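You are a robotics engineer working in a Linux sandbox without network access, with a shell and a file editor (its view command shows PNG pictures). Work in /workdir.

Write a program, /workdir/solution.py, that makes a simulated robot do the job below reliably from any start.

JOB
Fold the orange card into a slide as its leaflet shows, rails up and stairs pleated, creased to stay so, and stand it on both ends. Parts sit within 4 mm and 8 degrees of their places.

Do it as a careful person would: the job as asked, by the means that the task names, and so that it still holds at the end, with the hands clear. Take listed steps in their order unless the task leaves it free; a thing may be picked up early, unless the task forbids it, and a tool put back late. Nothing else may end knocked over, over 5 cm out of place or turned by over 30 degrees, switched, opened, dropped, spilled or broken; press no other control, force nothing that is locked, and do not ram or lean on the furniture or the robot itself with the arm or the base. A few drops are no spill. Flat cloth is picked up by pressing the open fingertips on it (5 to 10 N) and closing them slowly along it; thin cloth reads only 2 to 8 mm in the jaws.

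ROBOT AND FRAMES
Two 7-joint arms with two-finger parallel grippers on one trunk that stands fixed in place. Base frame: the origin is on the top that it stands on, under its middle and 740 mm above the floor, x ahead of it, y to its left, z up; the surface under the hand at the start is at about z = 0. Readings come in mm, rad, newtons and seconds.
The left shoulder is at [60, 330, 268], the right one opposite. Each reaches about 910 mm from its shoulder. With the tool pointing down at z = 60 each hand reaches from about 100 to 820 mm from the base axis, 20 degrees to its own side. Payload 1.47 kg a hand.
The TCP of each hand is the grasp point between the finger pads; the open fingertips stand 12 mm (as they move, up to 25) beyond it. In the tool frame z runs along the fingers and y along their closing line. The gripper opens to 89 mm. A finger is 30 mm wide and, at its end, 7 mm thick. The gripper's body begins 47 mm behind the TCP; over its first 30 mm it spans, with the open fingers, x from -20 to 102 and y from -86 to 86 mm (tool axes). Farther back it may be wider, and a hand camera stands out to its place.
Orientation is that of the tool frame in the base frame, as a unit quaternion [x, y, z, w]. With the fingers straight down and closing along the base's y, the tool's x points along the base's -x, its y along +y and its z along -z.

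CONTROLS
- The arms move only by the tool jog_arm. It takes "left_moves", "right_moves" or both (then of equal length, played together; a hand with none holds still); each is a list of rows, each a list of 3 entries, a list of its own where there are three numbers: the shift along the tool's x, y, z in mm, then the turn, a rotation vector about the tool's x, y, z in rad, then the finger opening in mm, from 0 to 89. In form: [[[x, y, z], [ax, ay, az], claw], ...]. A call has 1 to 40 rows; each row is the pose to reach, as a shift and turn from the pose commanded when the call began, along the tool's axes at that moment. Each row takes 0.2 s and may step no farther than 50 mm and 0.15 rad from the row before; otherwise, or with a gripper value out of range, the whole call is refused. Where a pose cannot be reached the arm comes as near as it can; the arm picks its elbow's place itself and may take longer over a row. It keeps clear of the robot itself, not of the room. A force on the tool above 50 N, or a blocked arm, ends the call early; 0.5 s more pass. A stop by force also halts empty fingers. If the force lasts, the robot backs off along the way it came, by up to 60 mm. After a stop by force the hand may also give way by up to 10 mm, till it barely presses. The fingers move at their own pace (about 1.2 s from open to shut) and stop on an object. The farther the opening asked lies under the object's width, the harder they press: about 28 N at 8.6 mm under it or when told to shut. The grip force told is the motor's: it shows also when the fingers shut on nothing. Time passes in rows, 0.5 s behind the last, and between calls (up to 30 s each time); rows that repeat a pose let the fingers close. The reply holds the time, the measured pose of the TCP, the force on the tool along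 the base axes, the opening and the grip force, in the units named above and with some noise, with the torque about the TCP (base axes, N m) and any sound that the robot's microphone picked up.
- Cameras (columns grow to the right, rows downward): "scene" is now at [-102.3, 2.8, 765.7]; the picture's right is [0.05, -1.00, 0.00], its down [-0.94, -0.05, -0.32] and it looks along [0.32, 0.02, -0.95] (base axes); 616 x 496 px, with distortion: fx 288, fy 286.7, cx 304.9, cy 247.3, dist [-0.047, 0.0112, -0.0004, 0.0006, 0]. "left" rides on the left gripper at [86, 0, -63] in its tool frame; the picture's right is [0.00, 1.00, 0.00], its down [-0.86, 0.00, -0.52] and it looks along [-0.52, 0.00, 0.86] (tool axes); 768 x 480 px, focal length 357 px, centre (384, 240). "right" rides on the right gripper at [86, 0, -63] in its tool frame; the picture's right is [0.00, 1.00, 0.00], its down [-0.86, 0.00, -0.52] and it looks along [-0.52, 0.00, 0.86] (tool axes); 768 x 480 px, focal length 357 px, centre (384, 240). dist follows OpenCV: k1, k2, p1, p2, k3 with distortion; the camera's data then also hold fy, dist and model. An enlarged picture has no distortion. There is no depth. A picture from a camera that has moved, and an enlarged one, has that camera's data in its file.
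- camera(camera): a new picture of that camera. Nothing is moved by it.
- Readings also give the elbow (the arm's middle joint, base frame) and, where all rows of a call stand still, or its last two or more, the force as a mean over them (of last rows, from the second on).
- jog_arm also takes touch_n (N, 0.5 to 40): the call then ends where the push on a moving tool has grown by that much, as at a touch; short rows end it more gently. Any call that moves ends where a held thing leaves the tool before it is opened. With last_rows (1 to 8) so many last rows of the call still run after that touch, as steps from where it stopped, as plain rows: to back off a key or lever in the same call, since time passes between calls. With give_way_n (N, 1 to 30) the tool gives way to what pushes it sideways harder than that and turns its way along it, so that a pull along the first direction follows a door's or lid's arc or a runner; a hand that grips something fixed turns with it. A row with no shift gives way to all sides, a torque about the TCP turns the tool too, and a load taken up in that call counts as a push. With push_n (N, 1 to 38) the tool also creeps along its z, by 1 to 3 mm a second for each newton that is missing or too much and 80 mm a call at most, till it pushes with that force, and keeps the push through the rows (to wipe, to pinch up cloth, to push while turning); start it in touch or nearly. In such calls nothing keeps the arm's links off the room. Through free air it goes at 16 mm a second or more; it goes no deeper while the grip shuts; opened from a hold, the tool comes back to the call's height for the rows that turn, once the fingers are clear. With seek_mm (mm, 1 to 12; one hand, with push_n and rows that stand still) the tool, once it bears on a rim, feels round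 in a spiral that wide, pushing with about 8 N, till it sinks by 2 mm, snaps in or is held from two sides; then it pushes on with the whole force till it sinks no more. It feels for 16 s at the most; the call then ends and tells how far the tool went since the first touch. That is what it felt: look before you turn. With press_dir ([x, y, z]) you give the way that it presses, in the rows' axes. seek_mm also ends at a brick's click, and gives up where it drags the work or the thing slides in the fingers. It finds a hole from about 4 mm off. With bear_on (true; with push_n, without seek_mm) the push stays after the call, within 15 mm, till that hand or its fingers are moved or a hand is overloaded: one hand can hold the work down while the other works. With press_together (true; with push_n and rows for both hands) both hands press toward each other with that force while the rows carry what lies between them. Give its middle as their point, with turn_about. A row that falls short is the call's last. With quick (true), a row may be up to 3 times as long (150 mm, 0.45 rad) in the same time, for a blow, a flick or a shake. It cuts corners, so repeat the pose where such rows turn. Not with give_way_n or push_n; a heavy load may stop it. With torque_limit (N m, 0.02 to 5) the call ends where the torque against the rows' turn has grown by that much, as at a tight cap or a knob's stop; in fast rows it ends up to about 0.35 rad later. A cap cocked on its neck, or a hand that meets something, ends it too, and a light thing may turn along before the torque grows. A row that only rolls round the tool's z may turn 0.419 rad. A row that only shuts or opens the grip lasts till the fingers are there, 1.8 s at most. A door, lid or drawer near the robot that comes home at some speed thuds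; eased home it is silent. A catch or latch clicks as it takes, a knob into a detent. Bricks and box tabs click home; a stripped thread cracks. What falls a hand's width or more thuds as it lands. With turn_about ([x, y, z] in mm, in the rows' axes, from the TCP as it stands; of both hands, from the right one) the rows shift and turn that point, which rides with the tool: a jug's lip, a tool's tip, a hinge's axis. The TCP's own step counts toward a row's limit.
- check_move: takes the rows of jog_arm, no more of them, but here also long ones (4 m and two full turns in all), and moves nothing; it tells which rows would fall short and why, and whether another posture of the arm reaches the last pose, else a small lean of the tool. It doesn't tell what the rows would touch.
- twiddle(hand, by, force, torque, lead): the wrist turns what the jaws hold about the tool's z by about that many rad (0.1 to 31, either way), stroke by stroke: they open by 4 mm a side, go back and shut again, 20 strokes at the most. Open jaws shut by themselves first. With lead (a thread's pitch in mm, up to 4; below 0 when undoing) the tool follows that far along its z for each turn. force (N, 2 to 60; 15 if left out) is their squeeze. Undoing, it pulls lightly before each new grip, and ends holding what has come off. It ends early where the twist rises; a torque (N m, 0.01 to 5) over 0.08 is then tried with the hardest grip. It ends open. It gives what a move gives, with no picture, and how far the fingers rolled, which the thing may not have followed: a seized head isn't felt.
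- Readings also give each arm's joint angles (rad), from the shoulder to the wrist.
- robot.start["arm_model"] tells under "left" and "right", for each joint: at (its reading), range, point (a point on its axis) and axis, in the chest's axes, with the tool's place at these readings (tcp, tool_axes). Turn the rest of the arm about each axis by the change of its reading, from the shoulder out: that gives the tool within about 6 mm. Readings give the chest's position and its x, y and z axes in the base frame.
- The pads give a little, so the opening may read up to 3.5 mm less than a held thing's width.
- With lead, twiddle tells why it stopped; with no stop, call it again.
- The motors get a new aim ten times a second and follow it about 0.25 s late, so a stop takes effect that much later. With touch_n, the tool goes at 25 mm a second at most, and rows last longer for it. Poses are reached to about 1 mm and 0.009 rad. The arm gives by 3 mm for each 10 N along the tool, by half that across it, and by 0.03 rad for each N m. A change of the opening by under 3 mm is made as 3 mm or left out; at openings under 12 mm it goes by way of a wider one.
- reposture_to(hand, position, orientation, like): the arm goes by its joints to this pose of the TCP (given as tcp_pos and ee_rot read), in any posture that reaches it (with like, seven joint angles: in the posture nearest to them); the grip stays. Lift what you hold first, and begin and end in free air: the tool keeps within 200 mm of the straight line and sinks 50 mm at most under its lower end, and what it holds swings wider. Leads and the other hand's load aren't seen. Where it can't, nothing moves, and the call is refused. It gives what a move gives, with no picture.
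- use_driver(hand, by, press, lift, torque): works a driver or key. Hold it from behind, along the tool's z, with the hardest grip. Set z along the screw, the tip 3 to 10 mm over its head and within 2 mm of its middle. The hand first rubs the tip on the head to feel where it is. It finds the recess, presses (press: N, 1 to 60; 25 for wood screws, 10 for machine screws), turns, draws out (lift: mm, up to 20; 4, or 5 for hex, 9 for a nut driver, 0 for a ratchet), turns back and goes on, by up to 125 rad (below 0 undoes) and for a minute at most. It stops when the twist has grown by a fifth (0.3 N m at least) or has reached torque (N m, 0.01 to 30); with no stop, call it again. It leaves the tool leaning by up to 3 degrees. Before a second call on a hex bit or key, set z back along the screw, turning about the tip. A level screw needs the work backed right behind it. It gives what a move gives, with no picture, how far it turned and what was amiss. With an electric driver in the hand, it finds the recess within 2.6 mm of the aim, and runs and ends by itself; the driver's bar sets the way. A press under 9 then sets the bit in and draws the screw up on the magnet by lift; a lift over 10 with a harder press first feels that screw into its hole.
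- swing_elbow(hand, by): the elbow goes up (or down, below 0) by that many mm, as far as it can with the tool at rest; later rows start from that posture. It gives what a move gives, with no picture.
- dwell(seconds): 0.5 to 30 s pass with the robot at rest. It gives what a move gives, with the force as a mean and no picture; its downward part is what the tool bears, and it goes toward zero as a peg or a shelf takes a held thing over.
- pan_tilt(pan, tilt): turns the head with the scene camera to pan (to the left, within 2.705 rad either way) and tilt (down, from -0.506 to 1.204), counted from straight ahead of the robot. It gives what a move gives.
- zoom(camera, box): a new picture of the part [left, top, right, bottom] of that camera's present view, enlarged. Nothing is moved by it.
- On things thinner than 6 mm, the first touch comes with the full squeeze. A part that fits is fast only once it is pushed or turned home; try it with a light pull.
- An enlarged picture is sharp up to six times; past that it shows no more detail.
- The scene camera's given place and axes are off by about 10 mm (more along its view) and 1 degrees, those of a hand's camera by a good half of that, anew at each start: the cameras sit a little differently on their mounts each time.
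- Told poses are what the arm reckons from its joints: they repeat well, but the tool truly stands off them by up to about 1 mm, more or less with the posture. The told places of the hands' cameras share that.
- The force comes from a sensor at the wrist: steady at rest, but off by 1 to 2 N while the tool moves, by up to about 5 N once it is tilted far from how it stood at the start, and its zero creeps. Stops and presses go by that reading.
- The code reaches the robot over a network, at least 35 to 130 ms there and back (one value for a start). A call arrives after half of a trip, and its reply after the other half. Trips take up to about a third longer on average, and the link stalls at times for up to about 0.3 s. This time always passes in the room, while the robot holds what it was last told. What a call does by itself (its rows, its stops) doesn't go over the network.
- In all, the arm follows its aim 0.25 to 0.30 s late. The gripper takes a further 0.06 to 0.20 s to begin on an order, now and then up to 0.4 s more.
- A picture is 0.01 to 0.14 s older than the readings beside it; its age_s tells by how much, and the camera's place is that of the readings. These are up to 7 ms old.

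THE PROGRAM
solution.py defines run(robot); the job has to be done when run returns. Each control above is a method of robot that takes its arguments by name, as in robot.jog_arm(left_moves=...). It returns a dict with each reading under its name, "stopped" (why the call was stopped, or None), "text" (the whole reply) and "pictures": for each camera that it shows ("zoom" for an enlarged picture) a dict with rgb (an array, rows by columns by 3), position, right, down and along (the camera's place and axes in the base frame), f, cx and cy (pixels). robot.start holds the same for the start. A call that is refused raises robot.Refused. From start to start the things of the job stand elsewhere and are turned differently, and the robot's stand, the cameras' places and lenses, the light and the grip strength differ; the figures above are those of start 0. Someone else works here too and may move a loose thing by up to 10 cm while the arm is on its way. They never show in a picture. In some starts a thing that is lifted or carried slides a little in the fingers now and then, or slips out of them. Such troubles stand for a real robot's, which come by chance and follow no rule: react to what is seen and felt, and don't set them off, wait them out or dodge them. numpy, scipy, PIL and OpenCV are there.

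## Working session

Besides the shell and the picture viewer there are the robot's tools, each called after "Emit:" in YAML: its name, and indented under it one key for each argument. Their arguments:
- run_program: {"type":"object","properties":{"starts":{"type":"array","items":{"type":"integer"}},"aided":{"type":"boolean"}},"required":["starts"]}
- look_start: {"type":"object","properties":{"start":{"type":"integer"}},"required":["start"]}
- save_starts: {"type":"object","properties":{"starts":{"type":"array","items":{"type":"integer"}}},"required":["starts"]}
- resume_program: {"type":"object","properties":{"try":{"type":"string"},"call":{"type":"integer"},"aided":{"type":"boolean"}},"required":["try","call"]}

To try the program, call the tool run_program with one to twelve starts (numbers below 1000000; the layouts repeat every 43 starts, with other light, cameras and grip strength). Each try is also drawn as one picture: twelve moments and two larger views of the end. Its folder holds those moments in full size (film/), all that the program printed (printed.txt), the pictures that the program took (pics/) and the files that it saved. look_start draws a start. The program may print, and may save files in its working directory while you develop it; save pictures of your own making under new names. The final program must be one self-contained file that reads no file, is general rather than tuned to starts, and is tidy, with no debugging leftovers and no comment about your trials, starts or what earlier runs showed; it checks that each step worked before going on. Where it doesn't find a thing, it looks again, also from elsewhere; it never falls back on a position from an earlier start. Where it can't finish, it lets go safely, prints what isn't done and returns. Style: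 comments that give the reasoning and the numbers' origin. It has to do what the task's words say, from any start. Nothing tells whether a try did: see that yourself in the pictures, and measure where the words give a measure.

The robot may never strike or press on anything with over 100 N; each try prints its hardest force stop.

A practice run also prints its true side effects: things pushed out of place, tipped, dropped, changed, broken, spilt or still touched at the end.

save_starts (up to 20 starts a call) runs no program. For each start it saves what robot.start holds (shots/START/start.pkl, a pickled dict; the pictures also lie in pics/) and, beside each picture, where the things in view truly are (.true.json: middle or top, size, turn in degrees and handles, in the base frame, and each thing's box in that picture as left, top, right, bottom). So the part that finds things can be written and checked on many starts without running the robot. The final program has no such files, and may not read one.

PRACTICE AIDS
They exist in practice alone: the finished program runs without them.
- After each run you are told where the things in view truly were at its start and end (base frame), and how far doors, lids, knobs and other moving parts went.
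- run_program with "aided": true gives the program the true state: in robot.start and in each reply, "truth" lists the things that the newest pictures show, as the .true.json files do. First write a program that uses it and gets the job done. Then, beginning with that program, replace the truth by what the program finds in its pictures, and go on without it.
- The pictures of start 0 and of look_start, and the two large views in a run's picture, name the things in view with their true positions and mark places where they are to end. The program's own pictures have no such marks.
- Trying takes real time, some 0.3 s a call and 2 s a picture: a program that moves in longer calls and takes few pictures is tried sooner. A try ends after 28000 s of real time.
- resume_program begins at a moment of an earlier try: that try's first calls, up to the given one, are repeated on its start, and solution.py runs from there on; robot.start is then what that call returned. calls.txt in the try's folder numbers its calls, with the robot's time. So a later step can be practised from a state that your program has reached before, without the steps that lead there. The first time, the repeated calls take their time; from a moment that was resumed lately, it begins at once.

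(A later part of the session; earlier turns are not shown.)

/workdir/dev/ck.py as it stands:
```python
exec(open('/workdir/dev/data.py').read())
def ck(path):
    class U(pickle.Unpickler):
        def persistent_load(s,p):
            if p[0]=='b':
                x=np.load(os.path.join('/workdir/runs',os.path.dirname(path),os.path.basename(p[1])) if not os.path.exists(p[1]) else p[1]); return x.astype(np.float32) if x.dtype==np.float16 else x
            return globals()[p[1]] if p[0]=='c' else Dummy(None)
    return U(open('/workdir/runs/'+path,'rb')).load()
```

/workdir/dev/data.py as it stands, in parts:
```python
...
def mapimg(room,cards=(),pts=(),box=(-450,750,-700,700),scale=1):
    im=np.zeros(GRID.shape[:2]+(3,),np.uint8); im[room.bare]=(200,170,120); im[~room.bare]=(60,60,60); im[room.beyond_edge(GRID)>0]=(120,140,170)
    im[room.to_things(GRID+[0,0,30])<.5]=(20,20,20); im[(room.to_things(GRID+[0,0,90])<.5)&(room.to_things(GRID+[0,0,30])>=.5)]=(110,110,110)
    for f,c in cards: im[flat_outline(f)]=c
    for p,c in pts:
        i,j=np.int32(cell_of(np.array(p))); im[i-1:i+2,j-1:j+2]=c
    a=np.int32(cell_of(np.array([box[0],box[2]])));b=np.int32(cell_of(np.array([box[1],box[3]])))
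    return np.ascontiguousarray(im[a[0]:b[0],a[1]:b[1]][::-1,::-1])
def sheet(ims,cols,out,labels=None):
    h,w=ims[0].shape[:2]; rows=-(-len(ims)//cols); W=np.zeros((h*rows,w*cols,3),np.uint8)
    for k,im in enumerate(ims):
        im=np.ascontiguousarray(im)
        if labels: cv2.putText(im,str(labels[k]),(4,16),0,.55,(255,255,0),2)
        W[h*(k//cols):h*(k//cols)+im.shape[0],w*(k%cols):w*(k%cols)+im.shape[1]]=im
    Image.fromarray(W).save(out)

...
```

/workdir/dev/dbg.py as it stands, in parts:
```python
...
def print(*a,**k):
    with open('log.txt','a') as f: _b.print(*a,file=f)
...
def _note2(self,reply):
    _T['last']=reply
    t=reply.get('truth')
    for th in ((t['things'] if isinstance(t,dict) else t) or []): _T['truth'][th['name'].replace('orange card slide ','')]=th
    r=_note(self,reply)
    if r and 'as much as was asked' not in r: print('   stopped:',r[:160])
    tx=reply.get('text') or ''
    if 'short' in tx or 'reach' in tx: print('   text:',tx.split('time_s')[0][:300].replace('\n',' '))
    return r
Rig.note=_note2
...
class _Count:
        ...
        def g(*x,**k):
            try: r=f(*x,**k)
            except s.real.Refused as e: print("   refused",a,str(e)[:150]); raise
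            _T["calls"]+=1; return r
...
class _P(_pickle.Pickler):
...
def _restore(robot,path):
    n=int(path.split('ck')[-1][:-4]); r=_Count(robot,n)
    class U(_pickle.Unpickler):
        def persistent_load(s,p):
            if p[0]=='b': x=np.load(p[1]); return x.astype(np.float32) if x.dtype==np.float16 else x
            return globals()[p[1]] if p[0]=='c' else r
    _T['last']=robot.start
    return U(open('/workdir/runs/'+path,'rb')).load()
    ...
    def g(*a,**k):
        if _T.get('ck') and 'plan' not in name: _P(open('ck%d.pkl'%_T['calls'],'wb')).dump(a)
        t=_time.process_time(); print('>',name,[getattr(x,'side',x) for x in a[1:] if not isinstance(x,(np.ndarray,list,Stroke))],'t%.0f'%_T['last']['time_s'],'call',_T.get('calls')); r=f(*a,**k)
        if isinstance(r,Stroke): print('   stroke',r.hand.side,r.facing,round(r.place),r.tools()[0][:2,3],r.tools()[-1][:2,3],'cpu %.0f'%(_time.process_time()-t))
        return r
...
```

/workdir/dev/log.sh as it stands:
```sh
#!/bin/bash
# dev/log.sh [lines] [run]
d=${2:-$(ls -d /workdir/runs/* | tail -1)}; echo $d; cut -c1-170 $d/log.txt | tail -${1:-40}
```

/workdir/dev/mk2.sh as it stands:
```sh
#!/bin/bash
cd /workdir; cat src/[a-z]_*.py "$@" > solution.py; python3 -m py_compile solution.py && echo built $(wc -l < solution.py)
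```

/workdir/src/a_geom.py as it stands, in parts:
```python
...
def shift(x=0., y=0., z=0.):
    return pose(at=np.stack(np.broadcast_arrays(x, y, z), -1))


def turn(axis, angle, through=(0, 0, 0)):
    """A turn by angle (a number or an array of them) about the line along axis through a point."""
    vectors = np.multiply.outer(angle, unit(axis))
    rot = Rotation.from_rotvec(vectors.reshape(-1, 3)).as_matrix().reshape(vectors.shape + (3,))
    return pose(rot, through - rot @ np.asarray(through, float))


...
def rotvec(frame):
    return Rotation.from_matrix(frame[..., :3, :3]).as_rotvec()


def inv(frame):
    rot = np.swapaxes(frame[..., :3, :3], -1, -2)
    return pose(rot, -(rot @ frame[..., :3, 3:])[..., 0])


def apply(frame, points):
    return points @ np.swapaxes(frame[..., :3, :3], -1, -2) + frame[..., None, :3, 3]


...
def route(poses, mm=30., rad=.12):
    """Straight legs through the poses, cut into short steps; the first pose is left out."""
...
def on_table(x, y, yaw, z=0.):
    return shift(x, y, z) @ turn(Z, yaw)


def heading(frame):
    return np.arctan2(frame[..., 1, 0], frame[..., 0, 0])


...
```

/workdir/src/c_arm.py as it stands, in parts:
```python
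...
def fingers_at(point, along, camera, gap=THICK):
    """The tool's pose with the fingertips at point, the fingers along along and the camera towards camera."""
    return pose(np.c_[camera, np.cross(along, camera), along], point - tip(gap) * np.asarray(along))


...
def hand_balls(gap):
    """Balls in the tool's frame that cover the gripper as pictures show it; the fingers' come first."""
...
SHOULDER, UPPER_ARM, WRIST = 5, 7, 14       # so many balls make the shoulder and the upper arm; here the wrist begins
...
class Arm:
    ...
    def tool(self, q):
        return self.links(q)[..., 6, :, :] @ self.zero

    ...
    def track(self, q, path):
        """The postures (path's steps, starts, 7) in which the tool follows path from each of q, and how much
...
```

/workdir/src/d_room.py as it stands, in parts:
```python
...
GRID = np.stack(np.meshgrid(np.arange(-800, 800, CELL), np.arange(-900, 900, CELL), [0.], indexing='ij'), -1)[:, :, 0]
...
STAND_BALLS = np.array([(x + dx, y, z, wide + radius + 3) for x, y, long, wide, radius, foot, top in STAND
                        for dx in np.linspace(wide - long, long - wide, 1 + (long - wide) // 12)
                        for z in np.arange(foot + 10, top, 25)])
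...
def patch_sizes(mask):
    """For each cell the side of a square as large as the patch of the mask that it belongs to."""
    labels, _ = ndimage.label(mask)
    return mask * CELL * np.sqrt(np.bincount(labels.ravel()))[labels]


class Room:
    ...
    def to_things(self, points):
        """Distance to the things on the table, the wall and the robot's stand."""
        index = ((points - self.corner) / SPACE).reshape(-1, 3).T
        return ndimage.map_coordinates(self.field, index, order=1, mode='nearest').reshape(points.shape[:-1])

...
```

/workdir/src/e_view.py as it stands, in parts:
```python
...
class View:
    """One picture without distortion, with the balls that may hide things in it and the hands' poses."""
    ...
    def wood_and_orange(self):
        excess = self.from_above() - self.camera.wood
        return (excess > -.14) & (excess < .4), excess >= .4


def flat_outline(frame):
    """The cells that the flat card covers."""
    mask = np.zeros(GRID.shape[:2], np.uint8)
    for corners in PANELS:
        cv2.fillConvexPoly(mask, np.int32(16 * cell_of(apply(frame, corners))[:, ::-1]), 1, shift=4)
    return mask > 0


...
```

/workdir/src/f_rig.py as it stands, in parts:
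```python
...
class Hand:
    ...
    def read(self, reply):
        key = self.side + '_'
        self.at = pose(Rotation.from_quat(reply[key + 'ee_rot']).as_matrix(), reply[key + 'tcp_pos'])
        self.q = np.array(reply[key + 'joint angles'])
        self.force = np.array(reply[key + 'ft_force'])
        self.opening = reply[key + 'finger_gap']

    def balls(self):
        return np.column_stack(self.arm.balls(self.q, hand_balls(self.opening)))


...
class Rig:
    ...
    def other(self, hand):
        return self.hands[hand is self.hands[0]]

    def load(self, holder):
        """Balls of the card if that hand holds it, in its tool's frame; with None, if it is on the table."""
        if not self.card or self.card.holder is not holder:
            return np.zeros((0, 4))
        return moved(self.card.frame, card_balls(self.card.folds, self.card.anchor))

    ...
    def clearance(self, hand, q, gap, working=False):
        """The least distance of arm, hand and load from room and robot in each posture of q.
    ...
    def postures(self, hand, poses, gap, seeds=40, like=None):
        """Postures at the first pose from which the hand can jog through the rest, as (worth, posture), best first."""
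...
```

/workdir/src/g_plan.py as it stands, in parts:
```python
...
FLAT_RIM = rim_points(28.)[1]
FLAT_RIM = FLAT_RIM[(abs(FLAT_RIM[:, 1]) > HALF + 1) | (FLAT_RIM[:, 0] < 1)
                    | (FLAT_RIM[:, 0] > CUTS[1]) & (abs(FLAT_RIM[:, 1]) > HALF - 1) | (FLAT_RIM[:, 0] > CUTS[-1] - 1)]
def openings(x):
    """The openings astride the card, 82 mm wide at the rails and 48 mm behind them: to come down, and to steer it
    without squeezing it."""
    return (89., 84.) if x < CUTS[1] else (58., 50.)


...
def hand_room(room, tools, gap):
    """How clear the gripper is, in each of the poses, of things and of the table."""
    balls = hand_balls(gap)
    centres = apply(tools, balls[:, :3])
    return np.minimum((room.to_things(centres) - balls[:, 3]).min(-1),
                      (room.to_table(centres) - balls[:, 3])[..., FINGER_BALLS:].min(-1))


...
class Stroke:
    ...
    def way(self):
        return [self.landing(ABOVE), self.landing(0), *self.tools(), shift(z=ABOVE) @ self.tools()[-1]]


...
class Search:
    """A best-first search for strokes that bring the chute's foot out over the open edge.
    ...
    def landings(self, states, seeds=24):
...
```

```bash
cd /workdir; python3 - <<'E'
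p='dev/dbg.py'; s=open(p).read()
s=s.replace("""    if 'short' in tx or 'reach' in tx: print('   text:',tx.split('time_s')[0][:300].replace('\\n',' '))""","""    if 'short' in tx or 'reach' in tx: print('   text:',' '.join(l for l in tx.splitlines() if 'short' in l or 'reach' in l)[:300])""")
open(p,'w').write(s)
E
cat > /tmp/a.py <<'E'
exec(open('/workdir/dev/ck.py').read())
def parts(rig,hand,q,gap):
    own=hand_balls(gap); c,r=hand.arm.balls(q,own); o=rig.other(hand).balls()
    t=rig.room.to_things(c)-r; g=np.linalg.norm(c[:,None]-o[None,:,:3],axis=-1)-r[:,None]-o[:,3]; i,j=np.unravel_index(g.argmin(),g.shape)
    k=t[SHOULDER:].argmin()+SHOULDER
    return 'things ball %d %.0f at %s | mate %d-%d %.0f | jroom %.2f'%(k,t[k],c[k].round(),i,j,g[i,j],hand.arm.room(q).min())
for path in ('059_start18/ck69.pkl','059_start18/ck94.pkl','059_start15/ck289.pkl'):
    rig,s=ck(path); h=s.hand; way=s.way(); gap=openings(s.place)[0]; print(path,h.side,s.place,s.facing,'now',parts(rig,h,h.q,gap))
    P=rig.postures(h,way,gap,120,s.posture); print(len(P),[round(w) for w,_ in P[:6]],[rig.clearance(h,q,gap).round() for _,q in P[:6]])
    Q,room=h.arm.track((P[0][1] if P else s.posture)[None],[way[0]]+route(way,40,.15)); print(room)
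    for q in Q[::2,0]: print('   ',h.arm.tool(q)[:3,3].round(),parts(rig,h,q,gap))
E
OMP_NUM_THREADS=1 python3 /tmp/a.py
```

```text
059_start18/ck69.pkl right 171.0 -1 now things ball 21 132 at [ 466. -572.  419.] | mate 0-0 548 | jroom 0.47
14 [22, 22, 22, 22, 21, 21] [np.float64(47.0), np.float64(47.0), np.float64(47.0), np.float64(47.0), np.float64(47.0), np.float64(47.0)]
[0.57]
    [133. 197. 121.] things ball 26 50 at [ 78. 215. 183.] | mate 30-0 47 | jroom 0.57
    [133. 197.  55.] things ball 26 50 at [ 78. 215. 117.] | mate 17-0 51 | jroom 0.63
    [131. 192.  23.] things ball 9 50 at [300. -92. 375.] | mate 16-0 55 | jroom 0.66
    [143. 188.  23.] things ball 9 53 at [303. -99. 380.] | mate 16-0 63 | jroom 0.77
    [122. 200.  23.] things ball 26 32 at [ 74. 233.  85.] | mate 16-0 44 | jroom 0.94
    [ 95. 205.  23.] things ball 26 21 at [ 52. 244.  85.] | mate 16-0 30 | jroom 1.09
    [ 69. 196.  23.] things ball 26 28 at [ 32. 240.  85.] | mate 16-0 34 | jroom 1.12
    [ 43. 191.  23.] things ball 26 35 at [ 13. 240.  85.] | mate 16-0 40 | jroom 1.11
    [ 27. 195.  56.] things ball 26 37 at [ -0. 246. 118.] | mate 17-0 38 | jroom 1.13
    [ 27. 195. 123.] things ball 26 37 at [ -0. 246. 185.] | mate 30-0 35 | jroom 1.16
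059_start18/ck94.pkl right 171.0 -1 now things ball 26 20 at [ 41. 246. 186.] | mate 30-0 21 | jroom 1.08
10 [40, 38, 38, 33, 28, 28] [np.float64(22.0), np.float64(22.0), np.float64(22.0), np.float64(22.0), np.float64(22.0), np.float64(22.0)]
[1.]
    [ 82. 205. 121.] things ball 26 23 at [ 38. 243. 183.] | mate 30-0 22 | jroom 1.00
    [ 82. 205.  55.] things ball 26 23 at [ 38. 243. 117.] | mate 17-0 26 | jroom 1.06
    [ 79. 201.  23.] things ball 26 28 at [ 35. 240.  85.] | mate 16-0 29 | jroom 1.10
    [ 54. 192.  23.] things ball 26 38 at [ 16. 236.  85.] | mate 16-0 37 | jroom 1.11
    [ 36. 177.  23.] things ball 34 54 at [ 71. 204. 121.] | mate 16-0 54 | jroom 1.05
    [ 19. 179.  56.] things ball 34 54 at [ 56. 204. 154.] | mate 17-0 55 | jroom 1.06
    [ 19. 179. 123.] things ball 34 54 at [ 56. 204. 221.] | mate 34-0 53 | jroom 1.09
059_start15/ck289.pkl right 171.0 1 now things ball 27 70 at [ 87. 197. 176.] | mate 31-0 76 | jroom 1.05
28 [37, 37, 37, 37, 37, 37] [np.float64(24.0), np.float64(24.0), np.float64(24.0), np.float64(24.0), np.float64(24.0), np.float64(24.0)]
[0.97]
    [177. 242. 122.] things ball 27 24 at [127. 270. 185.] | mate 31-0 37 | jroom 1.10
    [177. 242.  56.] things ball 27 23 at [127. 271. 118.] | mate 17-0 47 | jroom 1.02
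    [174. 238.  24.] things ball 27 24 at [124. 267.  86.] | mate 16-0 48 | jroom 0.98
    [162. 218.  24.] things ball 27 29 at [116. 253.  86.] | mate 16-0 53 | jroom 1.03
    [146. 199.  23.] things ball 27 34 at [106. 241.  86.] | mate 16-0 58 | jroom 1.09
    [120. 192.  23.] things ball 27 29 at [ 86. 239.  86.] | mate 16-0 52 | jroom 1.12
    [100. 179.  23.] things ball 27 35 at [ 73. 230.  86.] | mate 16-0 58 | jroom 1.06
    [ 68. 190.  24.] things ball 27 21 at [ 48. 244.  86.] | mate 16-0 42 | jroom 1.09
    [ 48. 171.  23.] things ball 27 39 at [ 37. 227.  86.] | mate 16-0 61 | jroom 0.99
    [ 48. 171.  90.] things ball 27 39 at [ 37. 227. 153.] | mate 31-0 60 | jroom 1.02
```

```bash
cd /workdir; grep -c refused runs/059_start18/log.txt; grep refused runs/059_start*/log.txt | cut -c1-140 | sort | uniq -c; cat > dev/r4.py <<'E'
@_guard
def run(robot):
    import re
    rig,stroke=_restore(robot,'059_start15/ck289.pkl'); hand=stroke.hand; first=True
    def parts(q,gap):
        c,r=hand.arm.balls(q,hand_balls(gap)); o=rig.other(hand).balls()
        t=rig.room.to_things(c)-r; g=np.linalg.norm(c[:,None]-o[None,:,:3],axis=-1)-r[:,None]-o[:,3]; i,j=np.unravel_index(g.argmin(),g.shape)
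        k=t[SHOULDER:].argmin()+SHOULDER
        return 'things b%d %.0f at %s | mate %d-%d %.0f'%(k,t[k],c[k].round(),i,j,g[i,j])
    base=heading(hand.at)
    for (cx,cy,r0),angs in (((60,330,215),(-20,-55,-85)),((0,0,215),(45,0,-45))):
      for a in angs:
        for yaw in (0,45,90,135):
          for z in (23,):
            d=np.array([np.cos(np.radians(a)),np.sin(np.radians(a)),0])
            poses=[on_table(*(np.array([cx,cy,0])+d*r)[:2],np.radians(a+yaw+(0 if cy else 0)))@fingers_at(Z*0,-Z,X,hand.gap) for r in np.arange(r0,r0-38*4,-4)]
            for flip in (0,np.pi):
                P=[shift(z=150)@poses[0]@turn(Z,flip)]+[p@turn(Z,flip) for p in poses]
                Q,room=hand.arm.track(hand.q[None],route([hand.aim,P[0]])+P)
                if room[0]<0: continue
                rows=[[ (s:=inv(hand.aim)@p)[:3,3].tolist(),rotvec(s).tolist(),hand.gap] for p in P]
                tx=rig.robot.check_move(right_moves=rows)['text']
                if first: print(tx[:700]); first=False
                m=re.search(r'[Rr]ows? (\d+)',tx); k=int(m.group(1))-1 if m else None
                print((cx,cy),a,yaw,round(flip),k,parts(Q[-len(P):][min(k,len(P)-1),0],hand.gap) if k is not None else tx[:80]); break
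E
dev/mk2.sh dev/dbg.py dev/r4.py
```

```text
0
      2 runs/059_start13/log.txt:   refused reposture_to it found no way there; nothing moved
      1 runs/059_start17/log.txt:   refused reposture_to it found no way there; nothing moved
      3 runs/059_start4/log.txt:   refused reposture_to it found no way there; nothing moved
      1 runs/059_start8/log.txt:   refused reposture_to it found no way there; nothing moved
built 1712
```

Emit:
resume_program:
  try: "059_start15"
  call: 289

```text
start 15: the program ran to its end; ended at 376 s after 19 calls; force stops 0; side effects: none; picture: runs/060_start15/film.png
truly, at the start (base frame, mm): orange card slide middle [110.0, 168.0, 1.0], turned 59.0 degrees; slide leaflet middle [441.0, 122.0, 133.0], turned -79.0 degrees; orange card slide middle riser middle [210.0, 335.0, 1.0], turned to -0.0 degrees (shut -94.0, open 0.0); orange card slide upper tread middle [195.0, 311.0, 1.0], turned to -0.0 degrees (shut 94.0, open 0.0); orange card slide top riser middle [181.0, 287.0, 1.0], turned to -0.0 degrees (shut -94.0, open 0.0); orange card slide near rail middle [139.0, 152.0, 1.0], turned to 0.0 degrees (shut 92.0, open 0.0)
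truly, at the end (base frame, mm): orange card slide middle [128.0, 159.0, 1.0], turned 60.0 degrees; orange card slide near rail middle [156.0, 143.0, 1.0], turned to -0.0 degrees (shut 92.0, open 0.0); orange card slide far rail middle [100.0, 176.0, 1.0], turned to -0.0 degrees (shut 92.0, open 0.0); orange card slide platform middle [179.0, 247.0, 1.0], turned to 0.0 degrees (shut -42.0, open 0.0); orange card slide upper tread middle [211.0, 302.0, 1.0], turned to 0.0 degrees (shut 94.0, open 0.0); orange card slide middle riser middle [225.0, 327.0, 1.0], turned to 0.0 degrees (shut -94.0, open 0.0); orange card slide lower tread middle [239.0, 351.0, 1.0], turned to -0.0 degrees (shut 94.0, open 0.0); orange card slide bottom riser middle [253.0, 375.0, 1.0], turned to -0.0 degrees (shut -94.0, open 0.0); slide leaflet middle [441.0, 122.0, 133.0], turned -79.0 degrees
truly, parts that move: orange card slide middle riser turns from -94 (shut) to 0 (open) degrees: -0 at the start, -0 to -0 on the way, 0 at the end; orange card slide upper tread turns from 94 (shut) to 0 (open) degrees: -0 at the start, -0 to -0 on the way, 0 at the end; orange card slide top riser turns from -94 (shut) to 0 (open) degrees: -0 at the start, -0 to -0 on the way, 0 at the end; orange card slide near rail turns from 92 (shut) to 0 (open) degrees: 0 at the start, 0 to 0 on the way, -0 at the end; orange card slide platform turns from -42 (shut) to 0 (open) degrees: -0 at the start, -0 to -0 on the way, 0 at the end; orange card slide far rail turns from 92 (shut) to 0 (open) degrees: 0 at the start, 0 to 0 on the way, -0 at the end; orange card slide lower tread turns from 94 (shut) to 0 (open) degrees: -0 at the start, -0 to -0 on the way, -0 at the end; orange card slide bottom riser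 turns from -94 (shut) to 0 (open) degrees: -0 at the start, -0 to -0 on the way, -0 at the end
```

```bash
cd /workdir; dev/log.sh 40 | cut -c1-400; head -3 runs/060*/log.txt
```

```text
/workdir/runs/060_start15
right hand would fall short: row 23, 24, 25, 26, 27, 28, 29, 30, 31, 32, 33, 34, 35, 36, 37, 38, 39 (row 23: the arm would meet the robot's body; short by 6.0 mm and 0.0 
(60, 330) -20 0 0 22 things b34 14 at [141. 301. 110.] | mate 16-0 30
(60, 330) -20 45 0 23 things b23 26 at [158. 333.  22.] | mate 16-0 26
(60, 330) -20 90 0 14 things b9 28 at [316. -54. 322.] | mate 16-1 57
(60, 330) -20 135 0 22 things b32 18 at [143. 370.  89.] | mate 16-0 30
(60, 330) -55 0 0 23 things b34 10 at [107. 263. 110.] | mate 16-0 26
(60, 330) -55 45 0 24 things b23 23 at [139. 280.  22.] | mate 16-0 22
(60, 330) -55 90 0 15 things b27 26 at [113. 255.  74.] | mate 16-0 58
(60, 330) -55 135 0 22 things b32 18 at [151. 315.  89.] | mate 16-0 30
(60, 330) -85 0 3 13 things b32 -2 at [ 66. 257.  89.] | mate 16-0 66
(60, 330) -85 45 3 22 things b32 18 at [ -1. 260.  89.] | mate 16-0 30
(60, 330) -85 90 3 18 things b26 14 at [ 67. 250.  74.] | mate 16-0 46
(60, 330) -85 135 3 25 things b18 19 at [ 38. 249.   6.] | mate 16-0 18
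(0, 0) 45 0 0 34 things b34 -16 at [ 27.  27. 110.] | mate 16-0 170
(0, 0) 45 45 0 32 things b34 -18 at [ 64.  19. 110.] | mate 32-0 163
(0, 0) 45 90 0 26 things b25 -3 at [41. 41. 46.] | mate 16-0 149
(0, 0) 45 135 0 33 things b29 -12 at [62. 40. 92.] | mate 16-0 168
(0, 0) 0 0 3 22 things b32 -29 at [37. -0. 89.] | mate 16-0 237
(0, 0) 0 45 3 32 things b28 -27 at [75. 16. 92.] | mate 16-0 231
(0, 0) 0 135 0 33 things b29 -33 at [ 71. -16.  92.] | mate 16-0 230
right hand would fall short: row 23, 24, 25, 26, 27, 28, 29, 30, 31, 32, 33, 34, 35, 36, 37, 38, 39 (row 23: the arm would meet the robot's body; short by 6.0 mm and 0.0 rad; no clear posture reaches the last pose from here)
(60, 330) -20 0 0 22 things b34 14 at [141. 301. 110.] | mate 16-0 30
(60, 330) -20 45 0 23 things b23 26 at [158. 333.  22.] | mate 16-0 26
```

```bash
cd /workdir; ls runs/059_start15 | grep ck | tr '\n' ' '; grep "^> survey" runs/059_start15/log.txt; cat > /tmp/a.py <<'E'
exec(open('/workdir/dev/ck.py').read())
ims=[]
for c in (sys.argv[1:]):
    rig=ck('059_start15/ck%s.pkl'%c)[0]; F=rig.card.frame
    S=Search(rig,F); st=np.repeat(S.start,len(S.modes)); st['mode']=np.arange(len(st)); tools=st['frame']@S.tools
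    d=S.room.to_things(apply(F,FLAT_RIM)); print('card',d.min(),FLAT_RIM[d.argmin()],S.least,[(m[1:],round(hand_room(S.room,t,openings(m[2])[0]))) for m,t in zip(S.modes,tools)][:14])
    L=S.landings(S.start); print(len(L),set(L['mode'].tolist()))
    ims.append(mapimg(rig.room,[(F,(255,120,0))],box=(-150,650,-200,650)))
sheet([cv2.resize(i,None,fx=1.5,fy=1.5,interpolation=0) for i in ims],3,'/tmp/o.png')
E
OMP_NUM_THREADS=1 python3 /tmp/a.py 167 217 268
```

```text
ck0.pkl ck116.pkl ck122.pkl ck130.pkl ck144.pkl ck167.pkl ck173.pkl ck181.pkl ck196.pkl ck217.pkl ck223.pkl ck23.pkl ck231.pkl ck248.pkl ck268.pkl ck289.pkl ck41.pkl ck66.pkl ck72.pkl ck8.pkl ck80.pkl ck95.pkl > survey [] t0 call 0
> survey [] t78 call 66
> survey [] t144 call 116
> survey [] t209 call 167
> survey [] t275 call 217
card 0.0 [218. -24.   0.] 1.0 [((1, 50.0), 29), ((1, 90.0), 3), ((1, 130.0), -15), ((1, 171.0), -25), ((1, 210.0), -32), ((1, 245.0), -34), ((1, 275.0), -34), ((-1, 50.0), 14), ((-1, 90.0), 39), ((-1, 130.0), 11), ((-1, 171.0), -18), ((-1, 210.0), -32), ((-1, 245.0), -34), ((-1, 275.0), -34)]
0 set()
card 0.0 [218. -24.   0.] 1.0 [((1, 50.0), 29), ((1, 90.0), 3), ((1, 130.0), -14), ((1, 171.0), -23), ((1, 210.0), -32), ((1, 245.0), -34), ((1, 275.0), -34), ((-1, 50.0), 14), ((-1, 90.0), 38), ((-1, 130.0), 11), ((-1, 171.0), -18), ((-1, 210.0), -32), ((-1, 245.0), -34), ((-1, 275.0), -34)]
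0 set()
card 44.4908 [152.5  32.5   0. ] 6.0 [((1, 50.0), 56), ((1, 90.0), 52), ((1, 130.0), 21), ((1, 171.0), 6), ((1, 210.0), 4), ((1, 245.0), 20), ((1, 275.0), 41), ((-1, 50.0), 13), ((-1, 90.0), 48), ((-1, 130.0), 21), ((-1, 171.0), 6), ((-1, 210.0), 4), ((-1, 245.0), 20), ((-1, 275.0), 41)]
35 {1, 2, 6, 8, 12, 14, 15, 16, 21, 22, 23}
```

View /tmp/o.png

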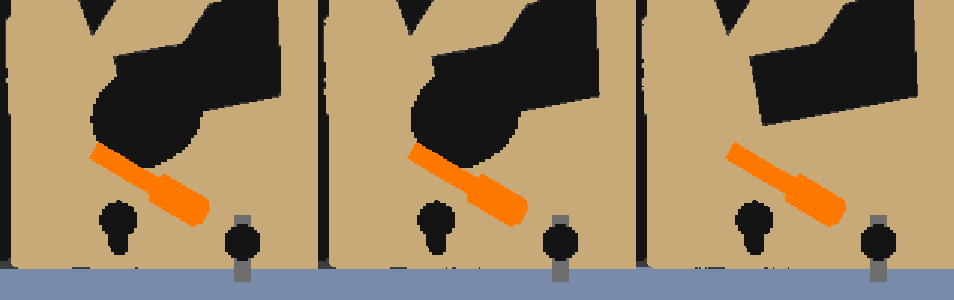

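```bash
cd /workdir; ls runs/059_start15/pics | head -8; cat runs/059_start15/pics/$(ls runs/059_start15/pics | grep json | head -4 | tail -1); cat >> dev/ck.py <<'E'
def run_views(run,lo=0,hi=10**6,rig=None):
    out=[]
    for f in sorted(glob.glob('/workdir/runs/%s/pics/*.json'%run)):
        b=os.path.basename(f)[:-5]
        if 'true' in b: continue
        k,name=b.split('_')[:2]
        if not lo<=int(k)<=hi or name not in rig.cameras: continue
        p=json.load(open(f)); im=glob.glob(f[:-5]+'.[pj][np]g')[0]; p['rgb']=np.array(Image.open(im).convert('RGB'))
        v=View(p,rig.cameras[name],STAND_BALLS,{}); v.name=b; out.append(v)
    return out
def first_ck(run,word):
    import re
    return int(re.search(r'^> %s.* call (\d+)'%word,open('/workdir/runs/%s/log.txt'%run).read(),re.M).group(1))
E
```

```text
000_left.json
000_left.png
000_right.json
000_right.png
000_scene.json
000_scene.png
004_scene.json
004_scene.png
{"position": [-149.4, 60.4, 768.1], "right": [0.985, -0.1723, 0.0], "down": [-0.1606, -0.9183, -0.362], "along": [0.0624, 0.3566, -0.9322], "f": 264.5, "cx": 304.9, "cy": 247.3, "fy": 263.4, "dist": [-0.047, 0.0112, -0.0004, 0.0006, 0], "model": "radial", "age_s": 0.041}
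```

```bash
cd /workdir; cat > /tmp/a.py <<'E'
exec(open('/workdir/dev/ck.py').read())
for run in sorted(os.path.basename(r) for r in glob.glob('/workdir/runs/05[69]_*')):
    try: c=first_ck(run,'shove')
    except: continue
    rig=ck('%s/ck%d.pkl'%(run,c))[0]; covered=ndimage.binary_dilation(flat_outline(rig.card.frame),iterations=2); res=[]
    for v in run_views(run,1,c if '15' not in run else 120,rig):
        wood,orange=v.wood_and_orange(); g=ndimage.binary_opening(wood|orange&covered,iterations=2); g&=patch_sizes(g)>130
        spots=ndimage.binary_opening(orange&~covered,iterations=2); lab,n=ndimage.label(spots); near=ndimage.binary_dilation(g,iterations=2)
        rim=spots&~ndimage.binary_erosion(spots)
        for i in np.unique(lab[near&spots]):
            m=lab==i; p=GRID[m].mean(0)[:2]; res.append((round((rim&m&near).sum()/(rim&m).sum(),2),int(m.sum()),p.round().astype(int).tolist(),v.name))
    toy=[r for r in res if r[2][1]<-330 or np.hypot(*r[2])>640]; oth=[r for r in res if r not in toy]
    print(run,'toys',sorted([r[0] for r in toy])[::-1][:14],len(toy),'OTHER',sorted(oth)[::-1][:3])
E
OMP_NUM_THREADS=1 python3 /tmp/a.py
```

```text
056_start14 toys [np.float64(0.9), np.float64(0.89), np.float64(0.89), np.float64(0.88), np.float64(0.87), np.float64(0.85), np.float64(0.85), np.float64(0.85), np.float64(0.66), np.float64(0.62), np.float64(0.62), np.float64(0.61), np.float64(0.59), np.float64(0.57)] 14 OTHER []
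056_start16 toys [np.float64(1.0), np.float64(1.0), np.float64(0.83), np.float64(0.82), np.float64(0.81), np.float64(0.8), np.float64(0.8), np.float64(0.73), np.float64(0.73), np.float64(0.68), np.float64(0.61), np.float64(0.46), np.float64(0.18)] 13 OTHER []
056_start24 toys [np.float64(0.95), np.float64(0.89), np.float64(0.89), np.float64(0.87), np.float64(0.87), np.float64(0.83), np.float64(0.82), np.float64(0.8), np.float64(0.72), np.float64(0.61), np.float64(0.59)] 11 OTHER [(np.float64(0.12), 13, [224, 84], '070_right')]
056_start4 toys [np.float64(1.0), np.float64(1.0), np.float64(0.87), np.float64(0.86), np.float64(0.86), np.float64(0.86), np.float64(0.86), np.float64(0.86), np.float64(0.84)] 9 OTHER [(np.float64(1.0), 188, [-163, -271], '054_scene'), (np.float64(1.0), 188, [-163, -271], '053_scene'), (np.float64(1.0), 188, [-163, -271], '031_scene')]
056_start6 toys [np.float64(0.88), np.float64(0.86), np.float64(0.83), np.float64(0.83), np.float64(0.83), np.float64(0.83), np.float64(0.66), np.float64(0.66), np.float64(0.66), np.float64(0.66), np.float64(0.61), np.float64(0.57)] 12 OTHER []
056_start9 toys [np.float64(0.86), np.float64(0.86), np.float64(0.61)] 3 OTHER [(np.float64(0.94), 248, [-66, 519], '024_scene'), (np.float64(0.89), 263, [-71, 520], '009_scene'), (np.float64(0.89), 262, [-71, 520], '081_scene')]
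059_start10 toys [np.float64(0.85), np.float64(0.83), np.float64(0.82), np.float64(0.82), np.float64(0.82), np.float64(0.71), np.float64(0.68), np.float64(0.59), np.float64(0.12)] 9 OTHER [(np.float64(0.2), 18, [324, 154], '063_right')]
059_start11 toys [np.float64(0.9), np.float64(0.9), np.float64(0.89), np.float64(0.88), np.float64(0.87), np.float64(0.85), np.float64(0.8), np.float64(0.72), np.float64(0.67)] 9 OTHER []
059_start12 toys [np.float64(0.87), np.float64(0.85), np.float64(0.85), np.float64(0.83), np.float64(0.82), np.float64(0.82), np.float64(0.81), np.float64(0.81), np.float64(0.81), np.float64(0.81), np.float64(0.67), np.float64(0.61), np.float64(0.61), np.float64(0.61)] 16 OTHER []
059_start13 toys [np.float64(0.89), np.float64(0.86), np.float64(0.86), np.float64(0.86), np.float64(0.85), np.float64(0.85), np.float64(0.72), np.float64(0.61), np.float64(0.6)] 9 OTHER [(np.float64(0.12), 13, [396, 296], '070_right')]
059_start15 toys [np.float64(0.91), np.float64(0.9), np.float64(0.9), np.float64(0.9), np.float64(0.88), np.float64(0.88), np.float64(0.88), np.float64(0.88), np.float64(0.88), np.float64(0.88), np.float64(0.88), np.float64(0.88), np.float64(0.88), np.float64(0.88)] 29 OTHER [(np.float64(0.05), 50, [339, 254], '043_left')]
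059_start17 toys [np.float64(0.87), np.float64(0.85), np.float64(0.84), np.float64(0.84), np.float64(0.83), np.float64(0.83), np.float64(0.82), np.float64(0.8), np.float64(0.76), np.float64(0.71), np.float64(0.55)] 11 OTHER []
059_start18 toys [np.float64(1.0), np.float64(0.89), np.float64(0.88), np.float64(0.88), np.float64(0.87), np.float64(0.87), np.float64(0.86), np.float64(0.77), np.float64(0.67), np.float64(0.67), np.float64(0.67), np.float64(0.67), np.float64(0.67), np.float64(0.6)] 14 OTHER []
059_start24 toys [np.float64(0.91), np.float64(0.86), np.float64(0.85), np.float64(0.84), np.float64(0.84), np.float64(0.84), np.float64(0.84), np.float64(0.8), np.float64(0.78), np.float64(0.61), np.float64(0.6)] 11 OTHER []
059_start30 toys [np.float64(0.98), np.float64(0.98), np.float64(0.87), np.float64(0.87), np.float64(0.87), np.float64(0.87), np.float64(0.87), np.float64(0.87), np.float64(0.87)] 9 OTHER [(np.float64(1.0), 186, [-164, -272], '032_scene'), (np.float64(1.0), 186, [-164, -272], '031_scene'), (np.float64(1.0), 185, [-164, -272], '053_scene')]
059_start4 toys [np.float64(1.0), np.float64(0.98), np.float64(0.87), np.float64(0.85), np.float64(0.84), np.float64(0.83), np.float64(0.83), np.float64(0.83), np.float64(0.81)] 9 OTHER [(np.float64(1.0), 188, [-163, -271], '055_scene'), (np.float64(1.0), 188, [-163, -271], '054_scene'), (np.float64(1.0), 188, [-163, -271], '034_scene')]
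059_start7 toys [np.float64(0.91), np.float64(0.91), np.float64(0.89), np.float64(0.89), np.float64(0.87), np.float64(0.87), np.float64(0.87), np.float64(0.73), np.float64(0.67), np.float64(0.67), np.float64(0.67), np.float64(0.66), np.float64(0.65), np.float64(0.65)] 17 OTHER []
059_start8 toys [np.float64(0.87), np.float64(0.87), np.float64(0.87), np.float64(0.87), np.float64(0.71), np.float64(0.7), np.float64(0.58)] 7 OTHER []
```

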